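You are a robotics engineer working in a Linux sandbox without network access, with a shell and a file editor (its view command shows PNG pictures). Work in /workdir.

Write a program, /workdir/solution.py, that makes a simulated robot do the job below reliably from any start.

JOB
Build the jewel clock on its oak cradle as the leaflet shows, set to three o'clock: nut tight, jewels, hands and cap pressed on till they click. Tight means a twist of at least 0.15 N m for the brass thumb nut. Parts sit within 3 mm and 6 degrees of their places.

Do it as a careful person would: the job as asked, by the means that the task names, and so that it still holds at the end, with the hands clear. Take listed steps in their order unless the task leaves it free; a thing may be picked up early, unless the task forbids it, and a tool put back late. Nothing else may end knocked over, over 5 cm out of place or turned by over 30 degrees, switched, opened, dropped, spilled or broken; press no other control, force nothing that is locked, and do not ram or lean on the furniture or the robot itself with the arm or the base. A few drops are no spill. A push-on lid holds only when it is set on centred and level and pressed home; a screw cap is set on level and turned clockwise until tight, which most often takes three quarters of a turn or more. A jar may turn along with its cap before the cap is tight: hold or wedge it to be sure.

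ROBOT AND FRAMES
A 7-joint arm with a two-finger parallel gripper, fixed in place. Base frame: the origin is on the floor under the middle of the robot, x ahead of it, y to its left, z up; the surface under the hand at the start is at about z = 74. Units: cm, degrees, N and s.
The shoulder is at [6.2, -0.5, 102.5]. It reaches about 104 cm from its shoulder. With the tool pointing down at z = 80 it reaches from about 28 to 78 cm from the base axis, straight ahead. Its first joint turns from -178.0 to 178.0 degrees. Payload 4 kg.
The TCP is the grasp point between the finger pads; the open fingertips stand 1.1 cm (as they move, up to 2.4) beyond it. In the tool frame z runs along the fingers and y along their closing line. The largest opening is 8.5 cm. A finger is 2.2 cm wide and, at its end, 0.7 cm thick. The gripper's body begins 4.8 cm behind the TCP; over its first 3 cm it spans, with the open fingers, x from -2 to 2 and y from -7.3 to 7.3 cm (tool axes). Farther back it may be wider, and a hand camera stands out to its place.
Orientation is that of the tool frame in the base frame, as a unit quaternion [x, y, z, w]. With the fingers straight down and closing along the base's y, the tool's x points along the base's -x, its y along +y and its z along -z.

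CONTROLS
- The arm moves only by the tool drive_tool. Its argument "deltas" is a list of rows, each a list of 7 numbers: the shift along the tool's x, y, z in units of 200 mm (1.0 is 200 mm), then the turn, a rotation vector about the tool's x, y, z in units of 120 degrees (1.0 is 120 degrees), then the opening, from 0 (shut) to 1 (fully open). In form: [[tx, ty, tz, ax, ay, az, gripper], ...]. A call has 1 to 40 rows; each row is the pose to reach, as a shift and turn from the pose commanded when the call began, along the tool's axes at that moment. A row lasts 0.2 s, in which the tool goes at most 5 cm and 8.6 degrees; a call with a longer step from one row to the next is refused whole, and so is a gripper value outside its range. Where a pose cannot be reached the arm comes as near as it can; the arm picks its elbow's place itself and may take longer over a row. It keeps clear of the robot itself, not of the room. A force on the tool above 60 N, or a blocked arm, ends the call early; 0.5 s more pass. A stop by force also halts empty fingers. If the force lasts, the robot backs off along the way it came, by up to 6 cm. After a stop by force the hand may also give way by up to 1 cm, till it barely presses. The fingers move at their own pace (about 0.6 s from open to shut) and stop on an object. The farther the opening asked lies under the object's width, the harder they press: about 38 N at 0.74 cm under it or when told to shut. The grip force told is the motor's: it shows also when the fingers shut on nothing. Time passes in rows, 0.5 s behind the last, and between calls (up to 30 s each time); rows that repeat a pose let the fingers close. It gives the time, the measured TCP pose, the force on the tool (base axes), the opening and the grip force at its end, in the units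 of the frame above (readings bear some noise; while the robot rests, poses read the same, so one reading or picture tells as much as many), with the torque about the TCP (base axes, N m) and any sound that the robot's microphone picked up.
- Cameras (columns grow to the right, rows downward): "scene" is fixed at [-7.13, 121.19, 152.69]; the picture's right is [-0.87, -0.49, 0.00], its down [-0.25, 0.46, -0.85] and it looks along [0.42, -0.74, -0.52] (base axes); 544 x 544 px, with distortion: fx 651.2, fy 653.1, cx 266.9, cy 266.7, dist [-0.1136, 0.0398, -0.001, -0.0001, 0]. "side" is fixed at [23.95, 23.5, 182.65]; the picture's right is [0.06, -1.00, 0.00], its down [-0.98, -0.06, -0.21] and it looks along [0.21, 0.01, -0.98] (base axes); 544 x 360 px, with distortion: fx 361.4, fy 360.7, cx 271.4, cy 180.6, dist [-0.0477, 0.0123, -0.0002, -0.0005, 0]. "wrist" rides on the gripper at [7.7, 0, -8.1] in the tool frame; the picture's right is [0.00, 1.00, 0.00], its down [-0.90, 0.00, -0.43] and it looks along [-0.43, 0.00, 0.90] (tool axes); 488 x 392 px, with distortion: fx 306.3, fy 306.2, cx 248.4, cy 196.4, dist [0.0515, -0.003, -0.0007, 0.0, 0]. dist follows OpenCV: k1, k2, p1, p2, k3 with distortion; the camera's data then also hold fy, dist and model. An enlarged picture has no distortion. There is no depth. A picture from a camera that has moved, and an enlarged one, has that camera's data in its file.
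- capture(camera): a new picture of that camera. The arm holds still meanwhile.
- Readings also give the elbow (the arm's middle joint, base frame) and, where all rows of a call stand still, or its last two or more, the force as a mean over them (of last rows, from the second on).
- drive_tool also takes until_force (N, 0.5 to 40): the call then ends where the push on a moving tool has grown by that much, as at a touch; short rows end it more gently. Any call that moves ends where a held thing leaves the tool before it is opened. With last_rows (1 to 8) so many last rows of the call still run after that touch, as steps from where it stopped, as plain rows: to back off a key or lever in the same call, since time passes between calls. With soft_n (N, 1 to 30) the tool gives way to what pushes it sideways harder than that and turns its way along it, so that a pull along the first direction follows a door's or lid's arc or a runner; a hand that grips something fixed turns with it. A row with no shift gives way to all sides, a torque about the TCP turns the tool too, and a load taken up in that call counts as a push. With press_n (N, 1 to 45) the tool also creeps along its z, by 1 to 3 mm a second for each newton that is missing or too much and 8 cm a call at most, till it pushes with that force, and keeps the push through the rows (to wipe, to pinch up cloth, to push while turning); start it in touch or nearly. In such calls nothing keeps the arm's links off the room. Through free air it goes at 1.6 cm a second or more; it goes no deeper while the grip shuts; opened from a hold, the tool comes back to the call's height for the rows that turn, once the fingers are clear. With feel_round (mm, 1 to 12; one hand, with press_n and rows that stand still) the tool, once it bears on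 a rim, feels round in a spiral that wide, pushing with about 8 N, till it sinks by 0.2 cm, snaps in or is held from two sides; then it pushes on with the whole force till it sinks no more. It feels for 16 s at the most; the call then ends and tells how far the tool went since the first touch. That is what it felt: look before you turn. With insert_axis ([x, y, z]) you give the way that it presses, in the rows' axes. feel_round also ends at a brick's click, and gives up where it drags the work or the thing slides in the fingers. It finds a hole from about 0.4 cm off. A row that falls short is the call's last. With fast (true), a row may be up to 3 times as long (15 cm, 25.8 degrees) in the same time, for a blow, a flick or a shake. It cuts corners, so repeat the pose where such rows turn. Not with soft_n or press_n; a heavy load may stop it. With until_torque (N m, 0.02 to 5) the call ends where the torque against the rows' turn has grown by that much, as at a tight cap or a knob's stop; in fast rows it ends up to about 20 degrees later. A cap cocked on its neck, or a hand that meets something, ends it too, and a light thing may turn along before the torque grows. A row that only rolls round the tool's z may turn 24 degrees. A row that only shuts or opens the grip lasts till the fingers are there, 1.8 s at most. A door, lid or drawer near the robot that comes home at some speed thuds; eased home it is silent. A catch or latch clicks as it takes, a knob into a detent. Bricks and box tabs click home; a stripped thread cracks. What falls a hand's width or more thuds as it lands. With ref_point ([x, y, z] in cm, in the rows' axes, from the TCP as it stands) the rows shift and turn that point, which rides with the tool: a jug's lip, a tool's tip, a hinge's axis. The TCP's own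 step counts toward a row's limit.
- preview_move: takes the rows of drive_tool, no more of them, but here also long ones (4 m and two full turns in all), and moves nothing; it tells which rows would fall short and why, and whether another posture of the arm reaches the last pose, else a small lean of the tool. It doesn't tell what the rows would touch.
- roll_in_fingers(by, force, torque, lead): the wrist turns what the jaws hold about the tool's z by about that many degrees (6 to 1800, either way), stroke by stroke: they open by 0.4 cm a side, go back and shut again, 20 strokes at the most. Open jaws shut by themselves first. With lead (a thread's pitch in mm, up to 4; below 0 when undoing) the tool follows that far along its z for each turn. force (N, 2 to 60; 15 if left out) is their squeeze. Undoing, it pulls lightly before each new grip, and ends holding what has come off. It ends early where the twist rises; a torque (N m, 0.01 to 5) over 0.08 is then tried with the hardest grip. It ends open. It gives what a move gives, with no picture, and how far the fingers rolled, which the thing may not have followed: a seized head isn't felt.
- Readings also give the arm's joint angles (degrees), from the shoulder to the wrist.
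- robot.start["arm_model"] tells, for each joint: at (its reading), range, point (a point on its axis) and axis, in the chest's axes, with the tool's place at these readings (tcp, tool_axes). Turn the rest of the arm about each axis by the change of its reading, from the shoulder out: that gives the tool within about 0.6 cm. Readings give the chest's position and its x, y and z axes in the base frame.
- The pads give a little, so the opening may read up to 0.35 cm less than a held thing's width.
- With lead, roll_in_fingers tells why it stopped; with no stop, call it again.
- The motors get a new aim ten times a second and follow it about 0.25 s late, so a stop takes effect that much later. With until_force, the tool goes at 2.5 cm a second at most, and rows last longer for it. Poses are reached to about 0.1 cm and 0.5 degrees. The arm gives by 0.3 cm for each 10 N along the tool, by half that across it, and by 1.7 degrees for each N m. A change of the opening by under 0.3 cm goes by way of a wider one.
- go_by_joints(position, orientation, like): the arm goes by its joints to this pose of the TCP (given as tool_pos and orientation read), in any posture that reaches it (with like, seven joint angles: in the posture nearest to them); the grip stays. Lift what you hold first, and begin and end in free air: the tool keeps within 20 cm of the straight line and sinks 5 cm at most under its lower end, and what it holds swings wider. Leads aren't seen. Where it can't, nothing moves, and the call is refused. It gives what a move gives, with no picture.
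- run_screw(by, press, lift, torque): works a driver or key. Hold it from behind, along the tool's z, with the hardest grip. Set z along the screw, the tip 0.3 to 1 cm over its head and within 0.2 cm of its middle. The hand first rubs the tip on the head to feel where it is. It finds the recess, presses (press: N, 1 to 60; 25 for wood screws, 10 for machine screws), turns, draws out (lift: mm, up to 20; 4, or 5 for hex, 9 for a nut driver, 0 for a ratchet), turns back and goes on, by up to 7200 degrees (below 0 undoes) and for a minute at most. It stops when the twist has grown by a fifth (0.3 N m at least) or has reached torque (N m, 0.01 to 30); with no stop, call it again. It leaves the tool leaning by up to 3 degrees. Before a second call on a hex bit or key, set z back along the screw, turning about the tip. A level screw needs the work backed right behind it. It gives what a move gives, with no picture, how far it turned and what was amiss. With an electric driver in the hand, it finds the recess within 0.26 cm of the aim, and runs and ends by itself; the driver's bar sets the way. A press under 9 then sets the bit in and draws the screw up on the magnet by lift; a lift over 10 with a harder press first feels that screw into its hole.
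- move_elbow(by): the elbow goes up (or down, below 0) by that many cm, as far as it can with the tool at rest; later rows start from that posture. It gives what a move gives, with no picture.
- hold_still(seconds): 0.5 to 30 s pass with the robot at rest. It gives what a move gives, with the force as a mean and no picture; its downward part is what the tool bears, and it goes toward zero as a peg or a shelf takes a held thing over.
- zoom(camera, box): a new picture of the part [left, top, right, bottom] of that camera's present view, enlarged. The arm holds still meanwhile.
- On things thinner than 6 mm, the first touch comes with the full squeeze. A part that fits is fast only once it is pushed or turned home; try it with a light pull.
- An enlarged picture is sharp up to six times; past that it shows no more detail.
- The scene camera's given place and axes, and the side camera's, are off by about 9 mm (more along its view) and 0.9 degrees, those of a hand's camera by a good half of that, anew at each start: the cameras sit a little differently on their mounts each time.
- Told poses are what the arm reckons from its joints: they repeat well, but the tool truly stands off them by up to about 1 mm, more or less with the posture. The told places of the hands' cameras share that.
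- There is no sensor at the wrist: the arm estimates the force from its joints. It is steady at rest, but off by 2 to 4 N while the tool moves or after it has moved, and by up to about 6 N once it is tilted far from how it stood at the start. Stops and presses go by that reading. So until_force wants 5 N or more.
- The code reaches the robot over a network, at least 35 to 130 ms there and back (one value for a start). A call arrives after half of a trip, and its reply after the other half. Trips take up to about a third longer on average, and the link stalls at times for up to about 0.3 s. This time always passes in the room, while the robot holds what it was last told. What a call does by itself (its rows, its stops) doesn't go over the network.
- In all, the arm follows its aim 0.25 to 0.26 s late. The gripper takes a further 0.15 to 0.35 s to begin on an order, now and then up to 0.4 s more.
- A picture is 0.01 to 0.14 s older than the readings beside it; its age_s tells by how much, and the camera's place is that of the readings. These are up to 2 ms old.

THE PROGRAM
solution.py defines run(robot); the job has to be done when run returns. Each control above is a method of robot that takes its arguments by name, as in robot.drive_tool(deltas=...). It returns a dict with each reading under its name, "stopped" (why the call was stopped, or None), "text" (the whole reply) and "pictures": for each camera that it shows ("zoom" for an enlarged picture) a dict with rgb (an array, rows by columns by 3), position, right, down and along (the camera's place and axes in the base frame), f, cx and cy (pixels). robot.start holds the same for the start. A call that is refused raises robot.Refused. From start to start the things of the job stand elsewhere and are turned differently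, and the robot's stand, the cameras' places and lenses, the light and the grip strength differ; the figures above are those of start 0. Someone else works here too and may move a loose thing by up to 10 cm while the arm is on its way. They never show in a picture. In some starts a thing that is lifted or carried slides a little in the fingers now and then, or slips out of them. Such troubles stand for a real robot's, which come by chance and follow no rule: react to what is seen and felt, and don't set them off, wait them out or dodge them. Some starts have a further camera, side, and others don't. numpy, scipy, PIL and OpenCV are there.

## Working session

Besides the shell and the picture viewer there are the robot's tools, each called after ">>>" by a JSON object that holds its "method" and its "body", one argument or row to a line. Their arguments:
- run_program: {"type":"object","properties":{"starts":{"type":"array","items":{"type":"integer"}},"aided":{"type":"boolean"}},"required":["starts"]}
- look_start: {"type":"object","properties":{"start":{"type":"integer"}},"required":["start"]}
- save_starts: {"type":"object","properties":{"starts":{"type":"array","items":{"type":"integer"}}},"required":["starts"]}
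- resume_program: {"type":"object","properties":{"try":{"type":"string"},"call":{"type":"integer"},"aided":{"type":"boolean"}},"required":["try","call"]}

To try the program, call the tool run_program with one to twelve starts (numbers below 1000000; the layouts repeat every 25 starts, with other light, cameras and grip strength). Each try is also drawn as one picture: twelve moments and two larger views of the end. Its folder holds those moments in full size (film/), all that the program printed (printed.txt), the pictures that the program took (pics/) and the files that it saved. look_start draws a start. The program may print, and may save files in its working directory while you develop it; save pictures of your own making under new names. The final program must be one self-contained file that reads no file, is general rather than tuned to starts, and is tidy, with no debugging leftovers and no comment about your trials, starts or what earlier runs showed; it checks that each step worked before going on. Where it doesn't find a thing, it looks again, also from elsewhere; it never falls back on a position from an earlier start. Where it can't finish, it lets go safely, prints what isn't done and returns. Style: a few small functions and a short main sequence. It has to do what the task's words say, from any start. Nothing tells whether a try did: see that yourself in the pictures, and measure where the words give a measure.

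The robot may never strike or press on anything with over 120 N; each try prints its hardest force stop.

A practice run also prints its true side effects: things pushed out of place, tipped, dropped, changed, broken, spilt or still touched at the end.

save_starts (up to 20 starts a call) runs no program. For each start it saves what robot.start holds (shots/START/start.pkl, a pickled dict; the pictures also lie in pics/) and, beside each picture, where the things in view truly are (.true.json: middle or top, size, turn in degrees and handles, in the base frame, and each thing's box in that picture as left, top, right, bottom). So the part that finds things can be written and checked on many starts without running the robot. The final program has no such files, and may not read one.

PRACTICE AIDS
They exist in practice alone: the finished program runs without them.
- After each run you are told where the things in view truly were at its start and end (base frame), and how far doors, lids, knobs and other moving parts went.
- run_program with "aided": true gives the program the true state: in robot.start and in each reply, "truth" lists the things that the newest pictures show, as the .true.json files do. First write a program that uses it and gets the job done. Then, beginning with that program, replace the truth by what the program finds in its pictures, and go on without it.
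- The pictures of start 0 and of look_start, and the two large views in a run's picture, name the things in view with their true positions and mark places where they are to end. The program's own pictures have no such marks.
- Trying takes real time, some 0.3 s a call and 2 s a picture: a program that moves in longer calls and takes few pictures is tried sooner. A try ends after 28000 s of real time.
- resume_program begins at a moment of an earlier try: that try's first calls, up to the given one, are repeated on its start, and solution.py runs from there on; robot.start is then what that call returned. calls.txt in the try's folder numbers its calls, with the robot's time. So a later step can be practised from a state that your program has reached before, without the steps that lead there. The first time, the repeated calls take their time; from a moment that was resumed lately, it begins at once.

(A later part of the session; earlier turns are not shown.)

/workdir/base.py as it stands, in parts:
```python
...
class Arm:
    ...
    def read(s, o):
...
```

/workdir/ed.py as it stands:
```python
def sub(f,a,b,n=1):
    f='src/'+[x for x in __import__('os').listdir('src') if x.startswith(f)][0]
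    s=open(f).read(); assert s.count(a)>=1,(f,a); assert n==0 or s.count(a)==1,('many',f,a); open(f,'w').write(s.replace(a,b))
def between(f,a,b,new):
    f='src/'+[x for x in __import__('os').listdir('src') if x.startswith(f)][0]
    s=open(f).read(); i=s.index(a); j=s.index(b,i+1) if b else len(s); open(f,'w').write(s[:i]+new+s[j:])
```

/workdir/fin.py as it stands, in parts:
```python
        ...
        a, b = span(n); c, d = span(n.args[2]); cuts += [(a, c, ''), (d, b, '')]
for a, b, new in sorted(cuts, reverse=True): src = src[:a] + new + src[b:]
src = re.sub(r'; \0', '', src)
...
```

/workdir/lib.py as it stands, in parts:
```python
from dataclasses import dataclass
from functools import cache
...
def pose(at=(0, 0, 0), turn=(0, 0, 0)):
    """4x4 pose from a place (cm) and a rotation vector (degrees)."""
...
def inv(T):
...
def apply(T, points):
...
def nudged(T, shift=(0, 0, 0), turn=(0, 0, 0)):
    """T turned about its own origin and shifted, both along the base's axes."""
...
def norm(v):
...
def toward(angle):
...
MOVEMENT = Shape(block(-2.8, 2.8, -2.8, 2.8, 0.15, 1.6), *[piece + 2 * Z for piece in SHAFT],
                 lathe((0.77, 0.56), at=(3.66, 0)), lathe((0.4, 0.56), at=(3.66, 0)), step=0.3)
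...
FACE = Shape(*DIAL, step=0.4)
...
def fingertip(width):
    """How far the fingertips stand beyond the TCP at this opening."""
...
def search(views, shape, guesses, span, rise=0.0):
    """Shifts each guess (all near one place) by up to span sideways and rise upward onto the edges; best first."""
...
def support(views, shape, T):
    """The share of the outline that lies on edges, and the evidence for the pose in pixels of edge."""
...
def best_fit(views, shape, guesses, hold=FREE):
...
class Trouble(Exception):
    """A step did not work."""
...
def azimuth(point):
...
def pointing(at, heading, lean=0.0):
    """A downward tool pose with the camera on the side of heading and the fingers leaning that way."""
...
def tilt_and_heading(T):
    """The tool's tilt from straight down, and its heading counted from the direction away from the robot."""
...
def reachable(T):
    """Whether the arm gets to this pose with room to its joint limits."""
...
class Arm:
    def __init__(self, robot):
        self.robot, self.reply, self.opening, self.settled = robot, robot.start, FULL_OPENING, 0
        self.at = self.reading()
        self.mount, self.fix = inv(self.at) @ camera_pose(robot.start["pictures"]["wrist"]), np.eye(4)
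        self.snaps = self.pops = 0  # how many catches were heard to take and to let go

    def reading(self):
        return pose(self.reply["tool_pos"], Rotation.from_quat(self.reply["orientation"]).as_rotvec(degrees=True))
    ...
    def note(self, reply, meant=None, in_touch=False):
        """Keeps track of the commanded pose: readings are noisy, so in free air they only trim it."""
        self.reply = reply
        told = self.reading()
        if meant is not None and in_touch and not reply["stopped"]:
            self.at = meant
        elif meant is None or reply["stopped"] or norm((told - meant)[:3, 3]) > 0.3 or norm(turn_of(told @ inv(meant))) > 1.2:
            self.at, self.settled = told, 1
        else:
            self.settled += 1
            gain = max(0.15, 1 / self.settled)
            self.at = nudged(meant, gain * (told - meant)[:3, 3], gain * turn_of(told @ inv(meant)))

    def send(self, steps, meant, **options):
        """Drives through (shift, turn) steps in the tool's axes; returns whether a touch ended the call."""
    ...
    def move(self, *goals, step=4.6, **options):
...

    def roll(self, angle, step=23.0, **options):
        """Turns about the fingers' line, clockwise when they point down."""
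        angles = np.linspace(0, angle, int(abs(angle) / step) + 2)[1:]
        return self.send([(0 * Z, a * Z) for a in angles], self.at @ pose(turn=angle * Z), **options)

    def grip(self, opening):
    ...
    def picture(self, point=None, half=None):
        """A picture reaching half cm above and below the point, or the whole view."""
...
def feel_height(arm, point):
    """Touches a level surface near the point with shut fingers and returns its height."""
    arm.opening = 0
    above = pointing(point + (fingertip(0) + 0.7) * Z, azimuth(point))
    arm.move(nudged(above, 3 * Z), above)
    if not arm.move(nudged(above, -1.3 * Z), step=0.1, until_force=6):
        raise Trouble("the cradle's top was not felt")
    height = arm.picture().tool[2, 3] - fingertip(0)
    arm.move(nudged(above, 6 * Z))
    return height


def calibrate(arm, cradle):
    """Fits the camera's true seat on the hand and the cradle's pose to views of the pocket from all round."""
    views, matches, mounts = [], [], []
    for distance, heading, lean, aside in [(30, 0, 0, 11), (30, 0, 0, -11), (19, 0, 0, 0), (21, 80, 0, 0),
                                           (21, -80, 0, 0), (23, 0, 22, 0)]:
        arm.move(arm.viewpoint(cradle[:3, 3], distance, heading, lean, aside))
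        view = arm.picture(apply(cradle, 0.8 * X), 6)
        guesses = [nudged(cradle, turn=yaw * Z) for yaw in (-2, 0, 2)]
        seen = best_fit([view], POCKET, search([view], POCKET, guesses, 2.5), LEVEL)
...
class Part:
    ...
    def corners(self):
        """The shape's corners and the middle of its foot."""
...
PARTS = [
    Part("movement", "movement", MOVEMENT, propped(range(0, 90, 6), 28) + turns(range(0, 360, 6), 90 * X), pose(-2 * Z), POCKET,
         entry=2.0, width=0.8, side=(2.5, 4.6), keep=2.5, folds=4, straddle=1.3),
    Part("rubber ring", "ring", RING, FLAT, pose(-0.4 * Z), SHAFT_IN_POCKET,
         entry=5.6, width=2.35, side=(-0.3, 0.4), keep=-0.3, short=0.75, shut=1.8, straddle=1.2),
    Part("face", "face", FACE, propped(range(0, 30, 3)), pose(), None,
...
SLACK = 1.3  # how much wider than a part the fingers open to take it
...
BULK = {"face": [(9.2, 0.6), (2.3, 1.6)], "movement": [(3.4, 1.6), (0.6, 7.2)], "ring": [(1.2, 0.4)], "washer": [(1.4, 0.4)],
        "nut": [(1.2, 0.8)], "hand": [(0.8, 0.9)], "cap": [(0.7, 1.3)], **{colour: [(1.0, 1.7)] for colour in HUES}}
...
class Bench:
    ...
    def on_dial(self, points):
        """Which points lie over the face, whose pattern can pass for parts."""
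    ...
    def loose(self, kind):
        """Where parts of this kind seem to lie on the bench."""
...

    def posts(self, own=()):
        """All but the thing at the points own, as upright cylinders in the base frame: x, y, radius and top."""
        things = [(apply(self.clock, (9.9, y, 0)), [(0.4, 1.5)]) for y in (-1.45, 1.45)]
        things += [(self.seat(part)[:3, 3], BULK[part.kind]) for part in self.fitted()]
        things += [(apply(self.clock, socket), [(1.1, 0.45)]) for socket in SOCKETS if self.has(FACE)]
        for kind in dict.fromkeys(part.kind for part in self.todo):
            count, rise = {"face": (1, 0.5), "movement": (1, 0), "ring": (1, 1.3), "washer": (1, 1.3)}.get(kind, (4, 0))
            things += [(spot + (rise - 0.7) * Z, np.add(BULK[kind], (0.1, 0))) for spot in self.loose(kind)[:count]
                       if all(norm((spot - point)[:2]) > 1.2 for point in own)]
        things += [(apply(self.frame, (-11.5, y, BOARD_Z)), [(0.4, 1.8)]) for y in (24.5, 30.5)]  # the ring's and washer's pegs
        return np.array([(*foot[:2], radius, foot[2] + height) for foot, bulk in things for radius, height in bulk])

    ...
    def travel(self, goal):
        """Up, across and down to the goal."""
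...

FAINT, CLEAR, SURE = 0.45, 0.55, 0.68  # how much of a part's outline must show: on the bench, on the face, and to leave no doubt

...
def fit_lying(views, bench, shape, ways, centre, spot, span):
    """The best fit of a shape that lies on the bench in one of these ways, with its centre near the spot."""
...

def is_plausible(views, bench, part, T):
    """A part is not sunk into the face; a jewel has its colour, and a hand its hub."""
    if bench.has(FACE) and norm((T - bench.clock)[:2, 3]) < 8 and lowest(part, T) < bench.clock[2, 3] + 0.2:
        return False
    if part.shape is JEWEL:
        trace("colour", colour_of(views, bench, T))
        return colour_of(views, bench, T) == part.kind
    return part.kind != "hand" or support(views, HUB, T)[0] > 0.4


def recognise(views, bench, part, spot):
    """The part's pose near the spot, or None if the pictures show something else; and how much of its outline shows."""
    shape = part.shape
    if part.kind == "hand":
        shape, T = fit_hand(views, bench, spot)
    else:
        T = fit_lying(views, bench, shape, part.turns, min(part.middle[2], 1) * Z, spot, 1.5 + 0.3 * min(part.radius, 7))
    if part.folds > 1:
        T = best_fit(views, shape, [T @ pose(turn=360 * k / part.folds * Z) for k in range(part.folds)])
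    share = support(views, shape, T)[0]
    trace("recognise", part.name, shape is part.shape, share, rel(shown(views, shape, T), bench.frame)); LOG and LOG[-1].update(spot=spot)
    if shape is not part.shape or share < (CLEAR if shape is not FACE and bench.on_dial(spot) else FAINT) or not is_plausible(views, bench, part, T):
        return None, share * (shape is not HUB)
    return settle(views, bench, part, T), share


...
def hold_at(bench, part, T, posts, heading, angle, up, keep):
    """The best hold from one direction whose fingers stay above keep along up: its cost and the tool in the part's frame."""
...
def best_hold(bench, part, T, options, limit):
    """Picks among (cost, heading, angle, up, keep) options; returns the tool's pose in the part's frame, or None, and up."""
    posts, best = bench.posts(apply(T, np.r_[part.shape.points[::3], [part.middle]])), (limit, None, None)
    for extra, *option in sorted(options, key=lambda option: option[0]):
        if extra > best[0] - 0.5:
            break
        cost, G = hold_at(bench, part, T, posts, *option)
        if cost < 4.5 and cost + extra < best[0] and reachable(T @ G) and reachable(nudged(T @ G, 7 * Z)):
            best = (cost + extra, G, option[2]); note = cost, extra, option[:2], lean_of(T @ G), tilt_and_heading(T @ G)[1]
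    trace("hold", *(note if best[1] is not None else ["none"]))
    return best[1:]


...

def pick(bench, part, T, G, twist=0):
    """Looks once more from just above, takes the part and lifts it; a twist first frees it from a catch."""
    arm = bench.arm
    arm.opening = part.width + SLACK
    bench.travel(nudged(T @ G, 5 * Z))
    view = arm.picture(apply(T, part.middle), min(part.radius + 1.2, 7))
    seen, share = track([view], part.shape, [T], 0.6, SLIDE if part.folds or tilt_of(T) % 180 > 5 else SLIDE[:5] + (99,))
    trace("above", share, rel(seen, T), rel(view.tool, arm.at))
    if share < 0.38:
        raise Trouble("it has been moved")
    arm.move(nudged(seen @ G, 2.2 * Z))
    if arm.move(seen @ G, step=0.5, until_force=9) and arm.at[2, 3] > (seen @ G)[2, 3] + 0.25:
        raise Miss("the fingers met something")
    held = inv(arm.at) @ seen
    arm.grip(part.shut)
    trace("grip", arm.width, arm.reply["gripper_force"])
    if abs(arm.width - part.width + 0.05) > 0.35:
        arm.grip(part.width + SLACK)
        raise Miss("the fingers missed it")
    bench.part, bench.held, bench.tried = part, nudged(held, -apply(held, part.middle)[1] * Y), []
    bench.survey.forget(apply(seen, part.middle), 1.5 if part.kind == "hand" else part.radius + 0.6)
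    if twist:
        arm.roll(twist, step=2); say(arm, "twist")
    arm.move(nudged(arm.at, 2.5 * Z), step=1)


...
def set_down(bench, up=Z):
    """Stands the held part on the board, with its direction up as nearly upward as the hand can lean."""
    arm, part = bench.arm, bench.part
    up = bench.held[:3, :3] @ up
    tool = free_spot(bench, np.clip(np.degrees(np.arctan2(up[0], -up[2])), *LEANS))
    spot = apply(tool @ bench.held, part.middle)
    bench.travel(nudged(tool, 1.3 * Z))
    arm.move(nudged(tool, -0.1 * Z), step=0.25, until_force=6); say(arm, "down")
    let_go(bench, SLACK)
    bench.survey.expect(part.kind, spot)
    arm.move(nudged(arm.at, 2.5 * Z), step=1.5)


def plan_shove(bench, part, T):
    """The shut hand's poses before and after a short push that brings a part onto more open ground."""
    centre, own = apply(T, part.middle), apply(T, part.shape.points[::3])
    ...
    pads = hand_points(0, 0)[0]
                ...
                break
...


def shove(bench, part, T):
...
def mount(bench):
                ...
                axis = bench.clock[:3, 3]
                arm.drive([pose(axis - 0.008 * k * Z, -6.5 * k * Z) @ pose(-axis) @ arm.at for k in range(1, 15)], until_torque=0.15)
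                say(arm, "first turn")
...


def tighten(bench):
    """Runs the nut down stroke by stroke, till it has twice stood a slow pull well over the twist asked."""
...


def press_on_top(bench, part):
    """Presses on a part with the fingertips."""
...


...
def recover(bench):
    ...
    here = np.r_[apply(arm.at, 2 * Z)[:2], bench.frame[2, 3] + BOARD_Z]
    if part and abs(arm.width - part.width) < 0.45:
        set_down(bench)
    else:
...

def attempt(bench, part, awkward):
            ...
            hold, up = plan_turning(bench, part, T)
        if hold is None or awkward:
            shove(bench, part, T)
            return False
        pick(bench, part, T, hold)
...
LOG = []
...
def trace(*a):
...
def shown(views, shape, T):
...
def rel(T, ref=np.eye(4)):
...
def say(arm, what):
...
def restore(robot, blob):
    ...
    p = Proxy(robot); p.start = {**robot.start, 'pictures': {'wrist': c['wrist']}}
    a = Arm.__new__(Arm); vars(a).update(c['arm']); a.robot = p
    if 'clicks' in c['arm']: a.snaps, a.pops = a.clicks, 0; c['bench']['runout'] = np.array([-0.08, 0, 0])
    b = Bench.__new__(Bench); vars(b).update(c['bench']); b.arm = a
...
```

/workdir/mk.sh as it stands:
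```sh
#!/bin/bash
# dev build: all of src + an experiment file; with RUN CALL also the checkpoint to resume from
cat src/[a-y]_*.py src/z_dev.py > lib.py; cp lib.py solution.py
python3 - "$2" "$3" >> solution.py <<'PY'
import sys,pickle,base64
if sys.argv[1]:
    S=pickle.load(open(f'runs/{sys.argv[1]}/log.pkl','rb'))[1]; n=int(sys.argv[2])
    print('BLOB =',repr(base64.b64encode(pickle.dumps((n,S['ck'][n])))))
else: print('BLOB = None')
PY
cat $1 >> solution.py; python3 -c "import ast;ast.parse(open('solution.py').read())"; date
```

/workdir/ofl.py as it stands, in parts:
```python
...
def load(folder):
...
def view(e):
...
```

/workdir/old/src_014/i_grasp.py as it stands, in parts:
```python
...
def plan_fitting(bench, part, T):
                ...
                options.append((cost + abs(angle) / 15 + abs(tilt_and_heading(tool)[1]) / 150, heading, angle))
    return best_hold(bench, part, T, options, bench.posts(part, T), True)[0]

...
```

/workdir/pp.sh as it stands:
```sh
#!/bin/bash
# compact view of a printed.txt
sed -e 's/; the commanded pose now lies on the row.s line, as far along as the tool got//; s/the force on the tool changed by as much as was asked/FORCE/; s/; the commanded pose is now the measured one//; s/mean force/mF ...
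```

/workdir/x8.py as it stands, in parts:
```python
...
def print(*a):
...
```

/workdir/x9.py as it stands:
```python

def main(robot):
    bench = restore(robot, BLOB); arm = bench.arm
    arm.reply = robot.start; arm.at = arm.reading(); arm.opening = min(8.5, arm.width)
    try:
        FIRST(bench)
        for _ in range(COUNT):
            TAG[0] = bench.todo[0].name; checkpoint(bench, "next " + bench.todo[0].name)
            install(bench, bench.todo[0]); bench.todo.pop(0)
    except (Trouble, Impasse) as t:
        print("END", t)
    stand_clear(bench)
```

View /workdir/v/show.png

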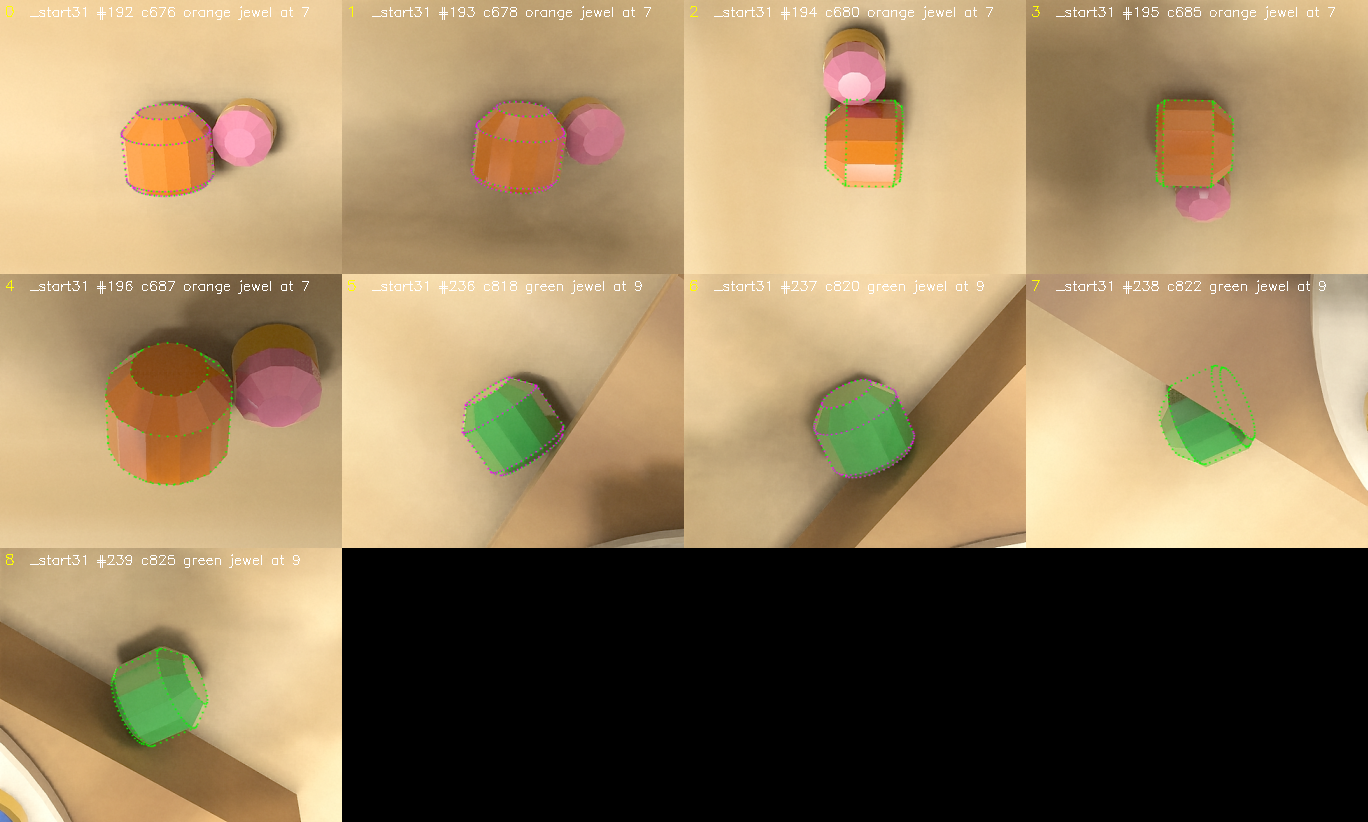

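```bash
cd /workdir && cat > e4.py <<'E'
from ed import *
# ---- nut
sub('d_','''        self.snaps = self.pops = 0  # how many catches were heard to take and to let go
''','''        self.snaps = self.pops = 0  # how many catches were heard to take and to let go
        self.strength = 1  # the hardest grip so far
''')
sub('d_','''        self.reply = reply
        told = self.reading()
''','''        self.reply, self.strength = reply, max(self.strength, reply["gripper_force"])
        told = self.reading()
''')
sub('z_',"a.robot = p\n","a.robot = p; a.strength = getattr(a, 'strength', 37)\n")
between('j_','def tighten','def press_on_top','''def stroke(arm):
    """Turns the nut on; returns whether it stood fast, so that the grip widened and narrowed over its corners."""
    widths = []
    for angle in (195, 15, 15, 15):
        arm.roll(angle)
        widths.append(arm.width)
    changes = np.diff(widths); trace("stroke", np.array(widths), arm.reply["gripper_force"], arm.reply["wrist_torque"][2])
    return min(changes.clip(0).sum(), -changes.clip(max=0).sum()) > 0.05


def tighten(bench):
    """Runs the nut down till the fingers slip round it; squeezing with 20 to 28 N, that takes 0.25 to 0.4 N m."""
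    arm, axis = bench.arm, bench.clock[:3, 3]
    grasp = pointing(axis + (2.17 + fingertip(2.35)) * Z, azimuth(axis) + 120)
    arm.opening, slips = 3.5, 0
    bench.travel(nudged(grasp, 2 * Z))
    for _ in range(20):
        arm.move(grasp, step=1)
        arm.grip(max(0, 2.3 - 30 / arm.strength))
        if abs(arm.width - 2.3) > 0.3:
            arm.grip(3.5)
            raise Trouble("the fingers missed it")
        slips = (slips + 1) * stroke(arm)
        arm.grip(3.5)
        if slips == 2:
            return
        arm.roll((tilt_and_heading(arm.at)[1] - 120 + 330) % 360 - 330)
    raise Trouble("it does not come tight")


''')
sub('j_',' for k in range(1, 15)], until_torque=0.15)',' for k in range(1, 15)])')
sub('d_','''    def roll(self, angle, step=23.0, **options):''','''    def roll(self, angle, step=23.0):''')
sub('d_','''        return self.send([(0 * Z, a * Z) for a in angles], self.at @ pose(turn=angle * Z), **options)''','''        self.send([(0 * Z, a * Z) for a in angles], self.at @ pose(turn=angle * Z))''')
# ---- a touch that comes too early is a false one
between('e_','    if not arm.move(nudged(above, -1.3 * Z)','def calibrate','''    for _ in range(3):  # a stop well short of the surface is only noise
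        if not arm.move(nudged(above, -1.3 * Z), step=0.1, until_force=6):
            raise Trouble("the cradle's top was not felt")
        height = arm.picture().tool[2, 3] - fingertip(0)
        if height < point[2] + 0.2:
            break
    arm.move(nudged(above, 6 * Z))
    return height


''')
# ---- neighbours
sub('h_','''    def posts(self, own=()):
        """All but the thing at the points own, as upright cylinders in the base frame: x, y, radius and top."""
''','''    def posts(self, but=None, T=None):
        """All but one part at the pose T, as upright cylinders in the base frame: x, y, radius and top."""
        own = apply(T, np.r_[but.shape.points[::2], [but.middle]]) if but else np.zeros((1, 3))
''')
sub('h_','''            things += [(spot + (rise - 0.7) * Z, np.add(BULK[kind], (0.1, 0))) for spot in self.loose(kind)[:count]
                       if all(norm((spot - point)[:2]) > 1.2 for point in own)]
''','''            apart = 1.2 if but and (but.folds or but.kind == kind) else 0.5
            things += [(spot + (rise - 0.7) * Z, np.add(BULK[kind], (0.1, 0))) for spot in self.loose(kind)[:count]
                       if norm((own - spot)[:, :2]).min() > apart]
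''')
sub('i_','bench.posts(apply(T, np.r_[part.shape.points[::3], [part.middle]]))','bench.posts(part, T)')
# ---- rescue in place of shove
between('i_','def plan_shove','','''def rescue(bench, part, T, missed):
    """Takes a part out of a tight place, gripped however it lies but not along the missed hold, to open ground."""
    centre, posts, best = apply(T, part.middle), bench.posts(part, T), (np.inf, None, None)
    own = apply(T, part.shape.points) - centre
    for heading in azimuth(centre) + np.arange(-90, 90, 10):
        across = own[abs(own @ toward(heading)) < 1.1] @ toward(heading + 90)
        width, alike = np.ptp(across), 0 if missed is None else abs((T @ missed)[:3, 1] @ toward(heading + 90))
        lump = replace(part, width=min(width, 5), side=(-0.3, 0.3), folds=0)
        middle = pose(centre + (across.min() + width / 2) * toward(heading + 90))
        for lean in (0, -15, 15, 30):
            cost, G = hold_at(bench, lump, middle, posts, heading, lean, Z, -9)
            cost += width + 2 * alike + abs(lean) / 30
            if cost < best[0] and width < 5 and reachable(middle @ G):
                best = cost, inv(T) @ middle @ G, width; note = heading - azimuth(centre), lean, width
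    if best[0] > 12:
        raise Trouble("the fingers cannot get at it")
    trace("rescue", best[0], *note)
    pick(bench, part, T, *best[1:])
    set_down(bench, T[2, :3])
''')
sub('a_','import dataclass','import dataclass, replace')
sub('i_','''def pick(bench, part, T, G, twist=0):''','''def pick(bench, part, T, G, width=0, twist=0):''')
sub('i_','''    arm = bench.arm
    arm.opening = part.width + SLACK
''','''    arm, width = bench.arm, width or part.width
    arm.opening = width + SLACK
''')
sub('i_','''    if abs(arm.width - part.width + 0.05) > 0.35:
        arm.grip(part.width + SLACK)
''','''    if not min(width, part.width) - 0.4 < arm.width < max(width, part.width) + 0.3:
        arm.grip(width + SLACK)
''')
sub('k_','''        if hold is None or awkward:
            shove(bench, part, T)
''','''        if hold is None or awkward:
            rescue(bench, part, T, hold)
''')
# ---- setting down by feel
sub('i_','''    bench.travel(nudged(tool, 1.3 * Z))
    arm.move(nudged(tool, -0.1 * Z), step=0.25, until_force=6); say(arm, "down")
''','''    bench.travel(nudged(tool, 4 * Z))
    arm.move(nudged(tool, -0.1 * Z), step=0.25, until_force=8); say(arm, "down")
''')
sub('k_','''    if part and abs(arm.width - part.width) < 0.45:
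''','''    arm.grip(arm.opening)
    if part and arm.width > part.shut + 0.2:
''')
E
python3 e4.py; ./mk.sh x0.py; cat > t1.py <<'E'
from ofl import *
import lib,time,sys
def polish(views,shape,T,centre):
    for _ in range(2):
        at=apply(T,centre)
        guesses=[pose(at,turn)@pose(-at)@T for turn in product((0,-8,8),repeat=3)]
        T=best_fit(views,shape,search(views,shape,guesses,0.6,0.6)[:5]+[T])
    return T
for run,groups in [('028_start27',[(65,68),(65,73),(79,82),(107,110),(142,145)]),('022_start12',[(62,66)])]:
    L,S=load('runs/'+run); F=list(S['ck'].values())[0]['bench']['frame']
    class B: frame=F; on_clock=lambda p: abs(apply(inv(F),p)[1])<9.5 and abs(apply(inv(F),p)[0])<10
    for a,b in groups:
        es=[e for e in L if a<=e['call']<=b]; spot=[e['spot'] for e in es if 'spot' in e]
        if not spot: continue
        vs=[view(e) for e in es]; t=time.time()
        T=fit_lying(vs,B,MOVEMENT,PARTS[0].turns,Z,spot[0],2.9); s0=support(vs,MOVEMENT,T)[0]; t1=time.time()
        T=polish(vs,MOVEMENT,T,Z)
        print(run,a,b,round(s0,2),round(support(vs,MOVEMENT,T)[0],2),rel(T,F),round(t1-t,1),round(time.time()-t1,1))
E
python3 t1.py
```

```text
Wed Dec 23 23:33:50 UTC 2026
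028_start27 65 68 0.46 0.78 [-1.27  0.25  0.21 23.41 28.92  4.7 ] 2.9 0.3
028_start27 65 73 0.34 0.76 [-1.26  0.26  0.26 23.49 29.02  4.63] 4.1 0.6
028_start27 79 82 0.42 0.77 [-1.25  0.25  0.3  23.58 29.14  4.67] 2.2 0.3
028_start27 107 110 0.2 0.24 [  8.71  11.67  -1.18 114.71  -0.06   0.08] 2.7 0.3
028_start27 142 145 0.46 0.5 [ 22.32   4.76  -2.1   -5.83 -32.82   2.7 ] 2.6 0.3
```

```bash
cd /workdir && cat > e5.py <<'E'
from ed import *
sub('h_','''def is_plausible''','''def polish(views, shape, T):
    """Rocks a rough fit to and fro, for a part that lies at an odd angle."""
    for _ in range(2):
        guesses = [T @ pose(Z, turn) @ pose(-Z) for turn in product((0, -8, 8), repeat=3)]
        T = best_fit(views, shape, search(views, shape, guesses, 0.6, 0.6)[:5] + [T])
    return T


def is_plausible''')
sub('h_','''    if part.folds > 1:
        T = best_fit(views, shape, [T @ pose(turn=360 * k / part.folds * Z) for k in range(part.folds)])
''','''    if part.folds and shape is part.shape and support(views, shape, T)[0] < SURE:
        T = polish(views, shape, T)
    if part.folds > 1:
        T = best_fit(views, shape, [T @ pose(turn=360 * k / part.folds * Z) for k in range(part.folds)])
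''')
sub('h_','(CLEAR if shape is not FACE and bench.on_dial(spot) else FAINT)','(CLEAR if part.folds > 1 or bench.on_dial(spot) else FAINT)')
sub('h_',"# how much of a part's outline must show: on the bench, on the face, and to leave no doubt","# shares of a part's outline that show in the pictures")
sub('h_','''    trace("recognise", part.name, shape is part.shape, share, rel(shown(views, shape, T), bench.frame)); LOG and LOG[-1].update(spot=spot)
''','''    trace("recognise", part.name, shape is part.shape, share, rel(shown(views, shape, T), bench.frame))
    LOG and LOG[-1].update(spot=spot)
''')
E
python3 e5.py; python3 - <<'E'
s=open('fin.py').read()
s=s.replace("for a, b, new in sorted(cuts, reverse=True): src","gone = [c for c in cuts if c[2]]\ncuts = [c for c in cuts if c[2] or not any(a <= c[0] < b for a, b, _ in gone)]\nfor a, b, new in sorted(cuts, reverse=True): src")
open('fin.py','w').write(s)
E
python3 fin.py; (cat x9.py; echo 'COUNT=1; FIRST=recover') > xx.py; ./mk.sh xx.py 028_start31 789
```

```text
1527 lines; longest 145
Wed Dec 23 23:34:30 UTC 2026
```

>>> {"method": "resume_program", "body": {
  "try": "028_start31",
  "call": 802
}}

```text
start 31: the program ran to its end; ended at 1422 s after 75 calls; force stops 0; side effects: none; picture: runs/030_start31/film.png
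truly, at the start (base frame, cm): black clock movement middle [37.6, 21.6, 78.4], turned -83.0 degrees; red rubber ring middle [43.0, 54.0, 76.1], turned -90.0 degrees; cream clock face middle [61.5, 60.2, 75.7], turned -101.0 degrees; silver washer middle [43.0, 60.0, 76.1], turned -90.0 degrees; brass thumb nut middle [36.9, 53.6, 74.4], turned 0.0 degrees; red jewel middle [34.9, 11.0, 74.8], turned -138.0 degrees; orange jewel middle [56.4, 8.3, 75.7], turned -95.0 degrees; yellow jewel middle [61.7, -14.3, 74.8], turned 101.0 degrees; green jewel middle [65.6, -7.6, 75.7], turned 147.0 degrees; blue jewel middle [52.6, 17.3, 75.7], turned -51.0 degrees; purple jewel middle [35.9, 3.4, 74.8], turned -21.0 degrees; red jewel middle [41.7, 32.5, 75.7], turned -81.0 degrees; orange jewel middle [70.1, 21.0, 75.7], turned -147.0 degrees; yellow jewel middle [68.7, 11.7, 75.7], turned 21.0 degrees; green jewel middle [57.3, 42.3, 75.7], turned 138.0 degrees; blue jewel middle [35.9, 32.3, 74.8], turned 150.0 degrees
truly, at the end (base frame, cm): black clock movement middle [55.2, 29.6, 79.1], turned -90.0 degrees; cream clock face middle [55.3, 29.6, 78.3], turned -90.0 degrees; silver washer middle [54.4, 29.6, 79.3], turned -120.0 degrees; brass thumb nut middle [54.4, 29.6, 80.1], turned 81.0 degrees; red jewel middle [47.3, 29.7, 78.9], turned -14.0 degrees; orange jewel middle [48.3, 33.2, 78.9], turned 15.0 degrees; yellow jewel middle [58.0, 23.5, 78.9], turned 65.0 degrees; green jewel middle [54.4, 22.5, 78.9], turned 165.0 degrees; blue jewel middle [50.9, 23.5, 78.9], turned -92.0 degrees; purple jewel middle [48.3, 26.1, 78.9], turned -77.0 degrees; red jewel middle [61.5, 29.6, 78.9], turned -117.0 degrees; orange jewel middle [60.6, 26.0, 78.9], turned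 -150.0 degrees; yellow jewel middle [50.9, 35.8, 78.9], turned 23.0 degrees; green jewel middle [54.5, 36.7, 78.9], turned 179.0 degrees; blue jewel middle [35.9, 32.3, 74.8], turned 150.0 degrees; purple jewel middle [61.6, 2.8, 75.7], turned -98.0 degrees
```

```bash
cd /workdir && ./pp.sh 030_start31 'hub|colour' 170 | head -40
```

```text
[800] clock 0.74 [0.05 0 0 0 0.01 0.09]
[800] == next green jewel at 9 1309.4 J3 -27.2
[804] seated green jewel at 9 0.51 [-0.02 -0.02 -0.12 -0.12 0.03 -4.13]
[804] try 1.71 [5.83 10.33 -1.9]
[808] recognise green jewel at 9 True 0.75 [5.49 9.57 -1.55 -52.01 78.56 49.84]
[813] recognise green jewel at 9 True 0.65 [5.49 9.57 -1.55 -48.65 81.72 53.93]
[813] hold none
[813] hold none
[813] rescue 2.51 50.0 0 2.21
[815] above 0.7 [0 -0.05 -0.02 0.22 -0.02 0] [0. 0 0 0.06 0.02 0.09]
[818] grip 2.21 36.8
[819] spot 3.37 -0.0 [0.72 -15.8 0.33] 0.0
[821] down F [-1.1, 0.5, 3.4] Tz 0.09 w 2.21 
[823] == turned green jewel at 9 1355.8 J3 -21.1
[823] try 3.14 [0. -16. -1.9]
[827] recognise green jewel at 9 True 0.74 [-0.64 -16. -1.64 -1.75 90.52 -9.61]
[832] recognise green jewel at 9 True 0.65 [-0.63 -15.98 -1.63 7.3 90.08 -0.73]
[832] hold none
[832] hold 1.01 2.64 [np.float64(-4.168532123252845), 65] -25.0 -19.94
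[836] above 0.7 [0. 0.04 -0.06 0.89 -0.07 0] [-0.02 0.01 0.02 -0.02 -0.05 -0.05]
[839] grip 1.96 36.6
[840] spot 2.75 55.0 [-1.34 -19.26 -0.09] -41.16
[842] down F [-1.6, 0.1, -0.3] Tz 0.31 w 1.96 
[844] == turned green jewel at 9 1396.4 J3 59.2
[844] try 3.14 [0. -20. -1.9]
[848] recognise green jewel at 9 True 0.76 [-0.05 -19.98 -2.58 -0.14 0.54 -5.18]
[848] hold 1.34 0.03 [np.float64(380.85533689505723), 0] -0.0 3.81
[850] above 0.74 [-0.01 0 0. 0 0 0] [-0.02 -0.02 0.02 -0.04 -0.07 0.09]
[853] grip 1.99 37.0
[857] in hand 0.73 [-0.06 0.02 -0.01 0.01 -0.23 0] 1.99
[857] mark 0.76 [0.02 0.01 0 0. 0 -0.1]
[859] in F [-0.7, -2.1, 6.9] Tz 0.2 w 1.99 heard: snap
[859] gap 0.03 [0 -0.03]
[861] let go F [0.4, -0.6, 1.6] Tz 0.12 w 2.83 
```

```bash
cd /workdir; ./mk.sh x0.py
```

```text
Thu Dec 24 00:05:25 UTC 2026
```

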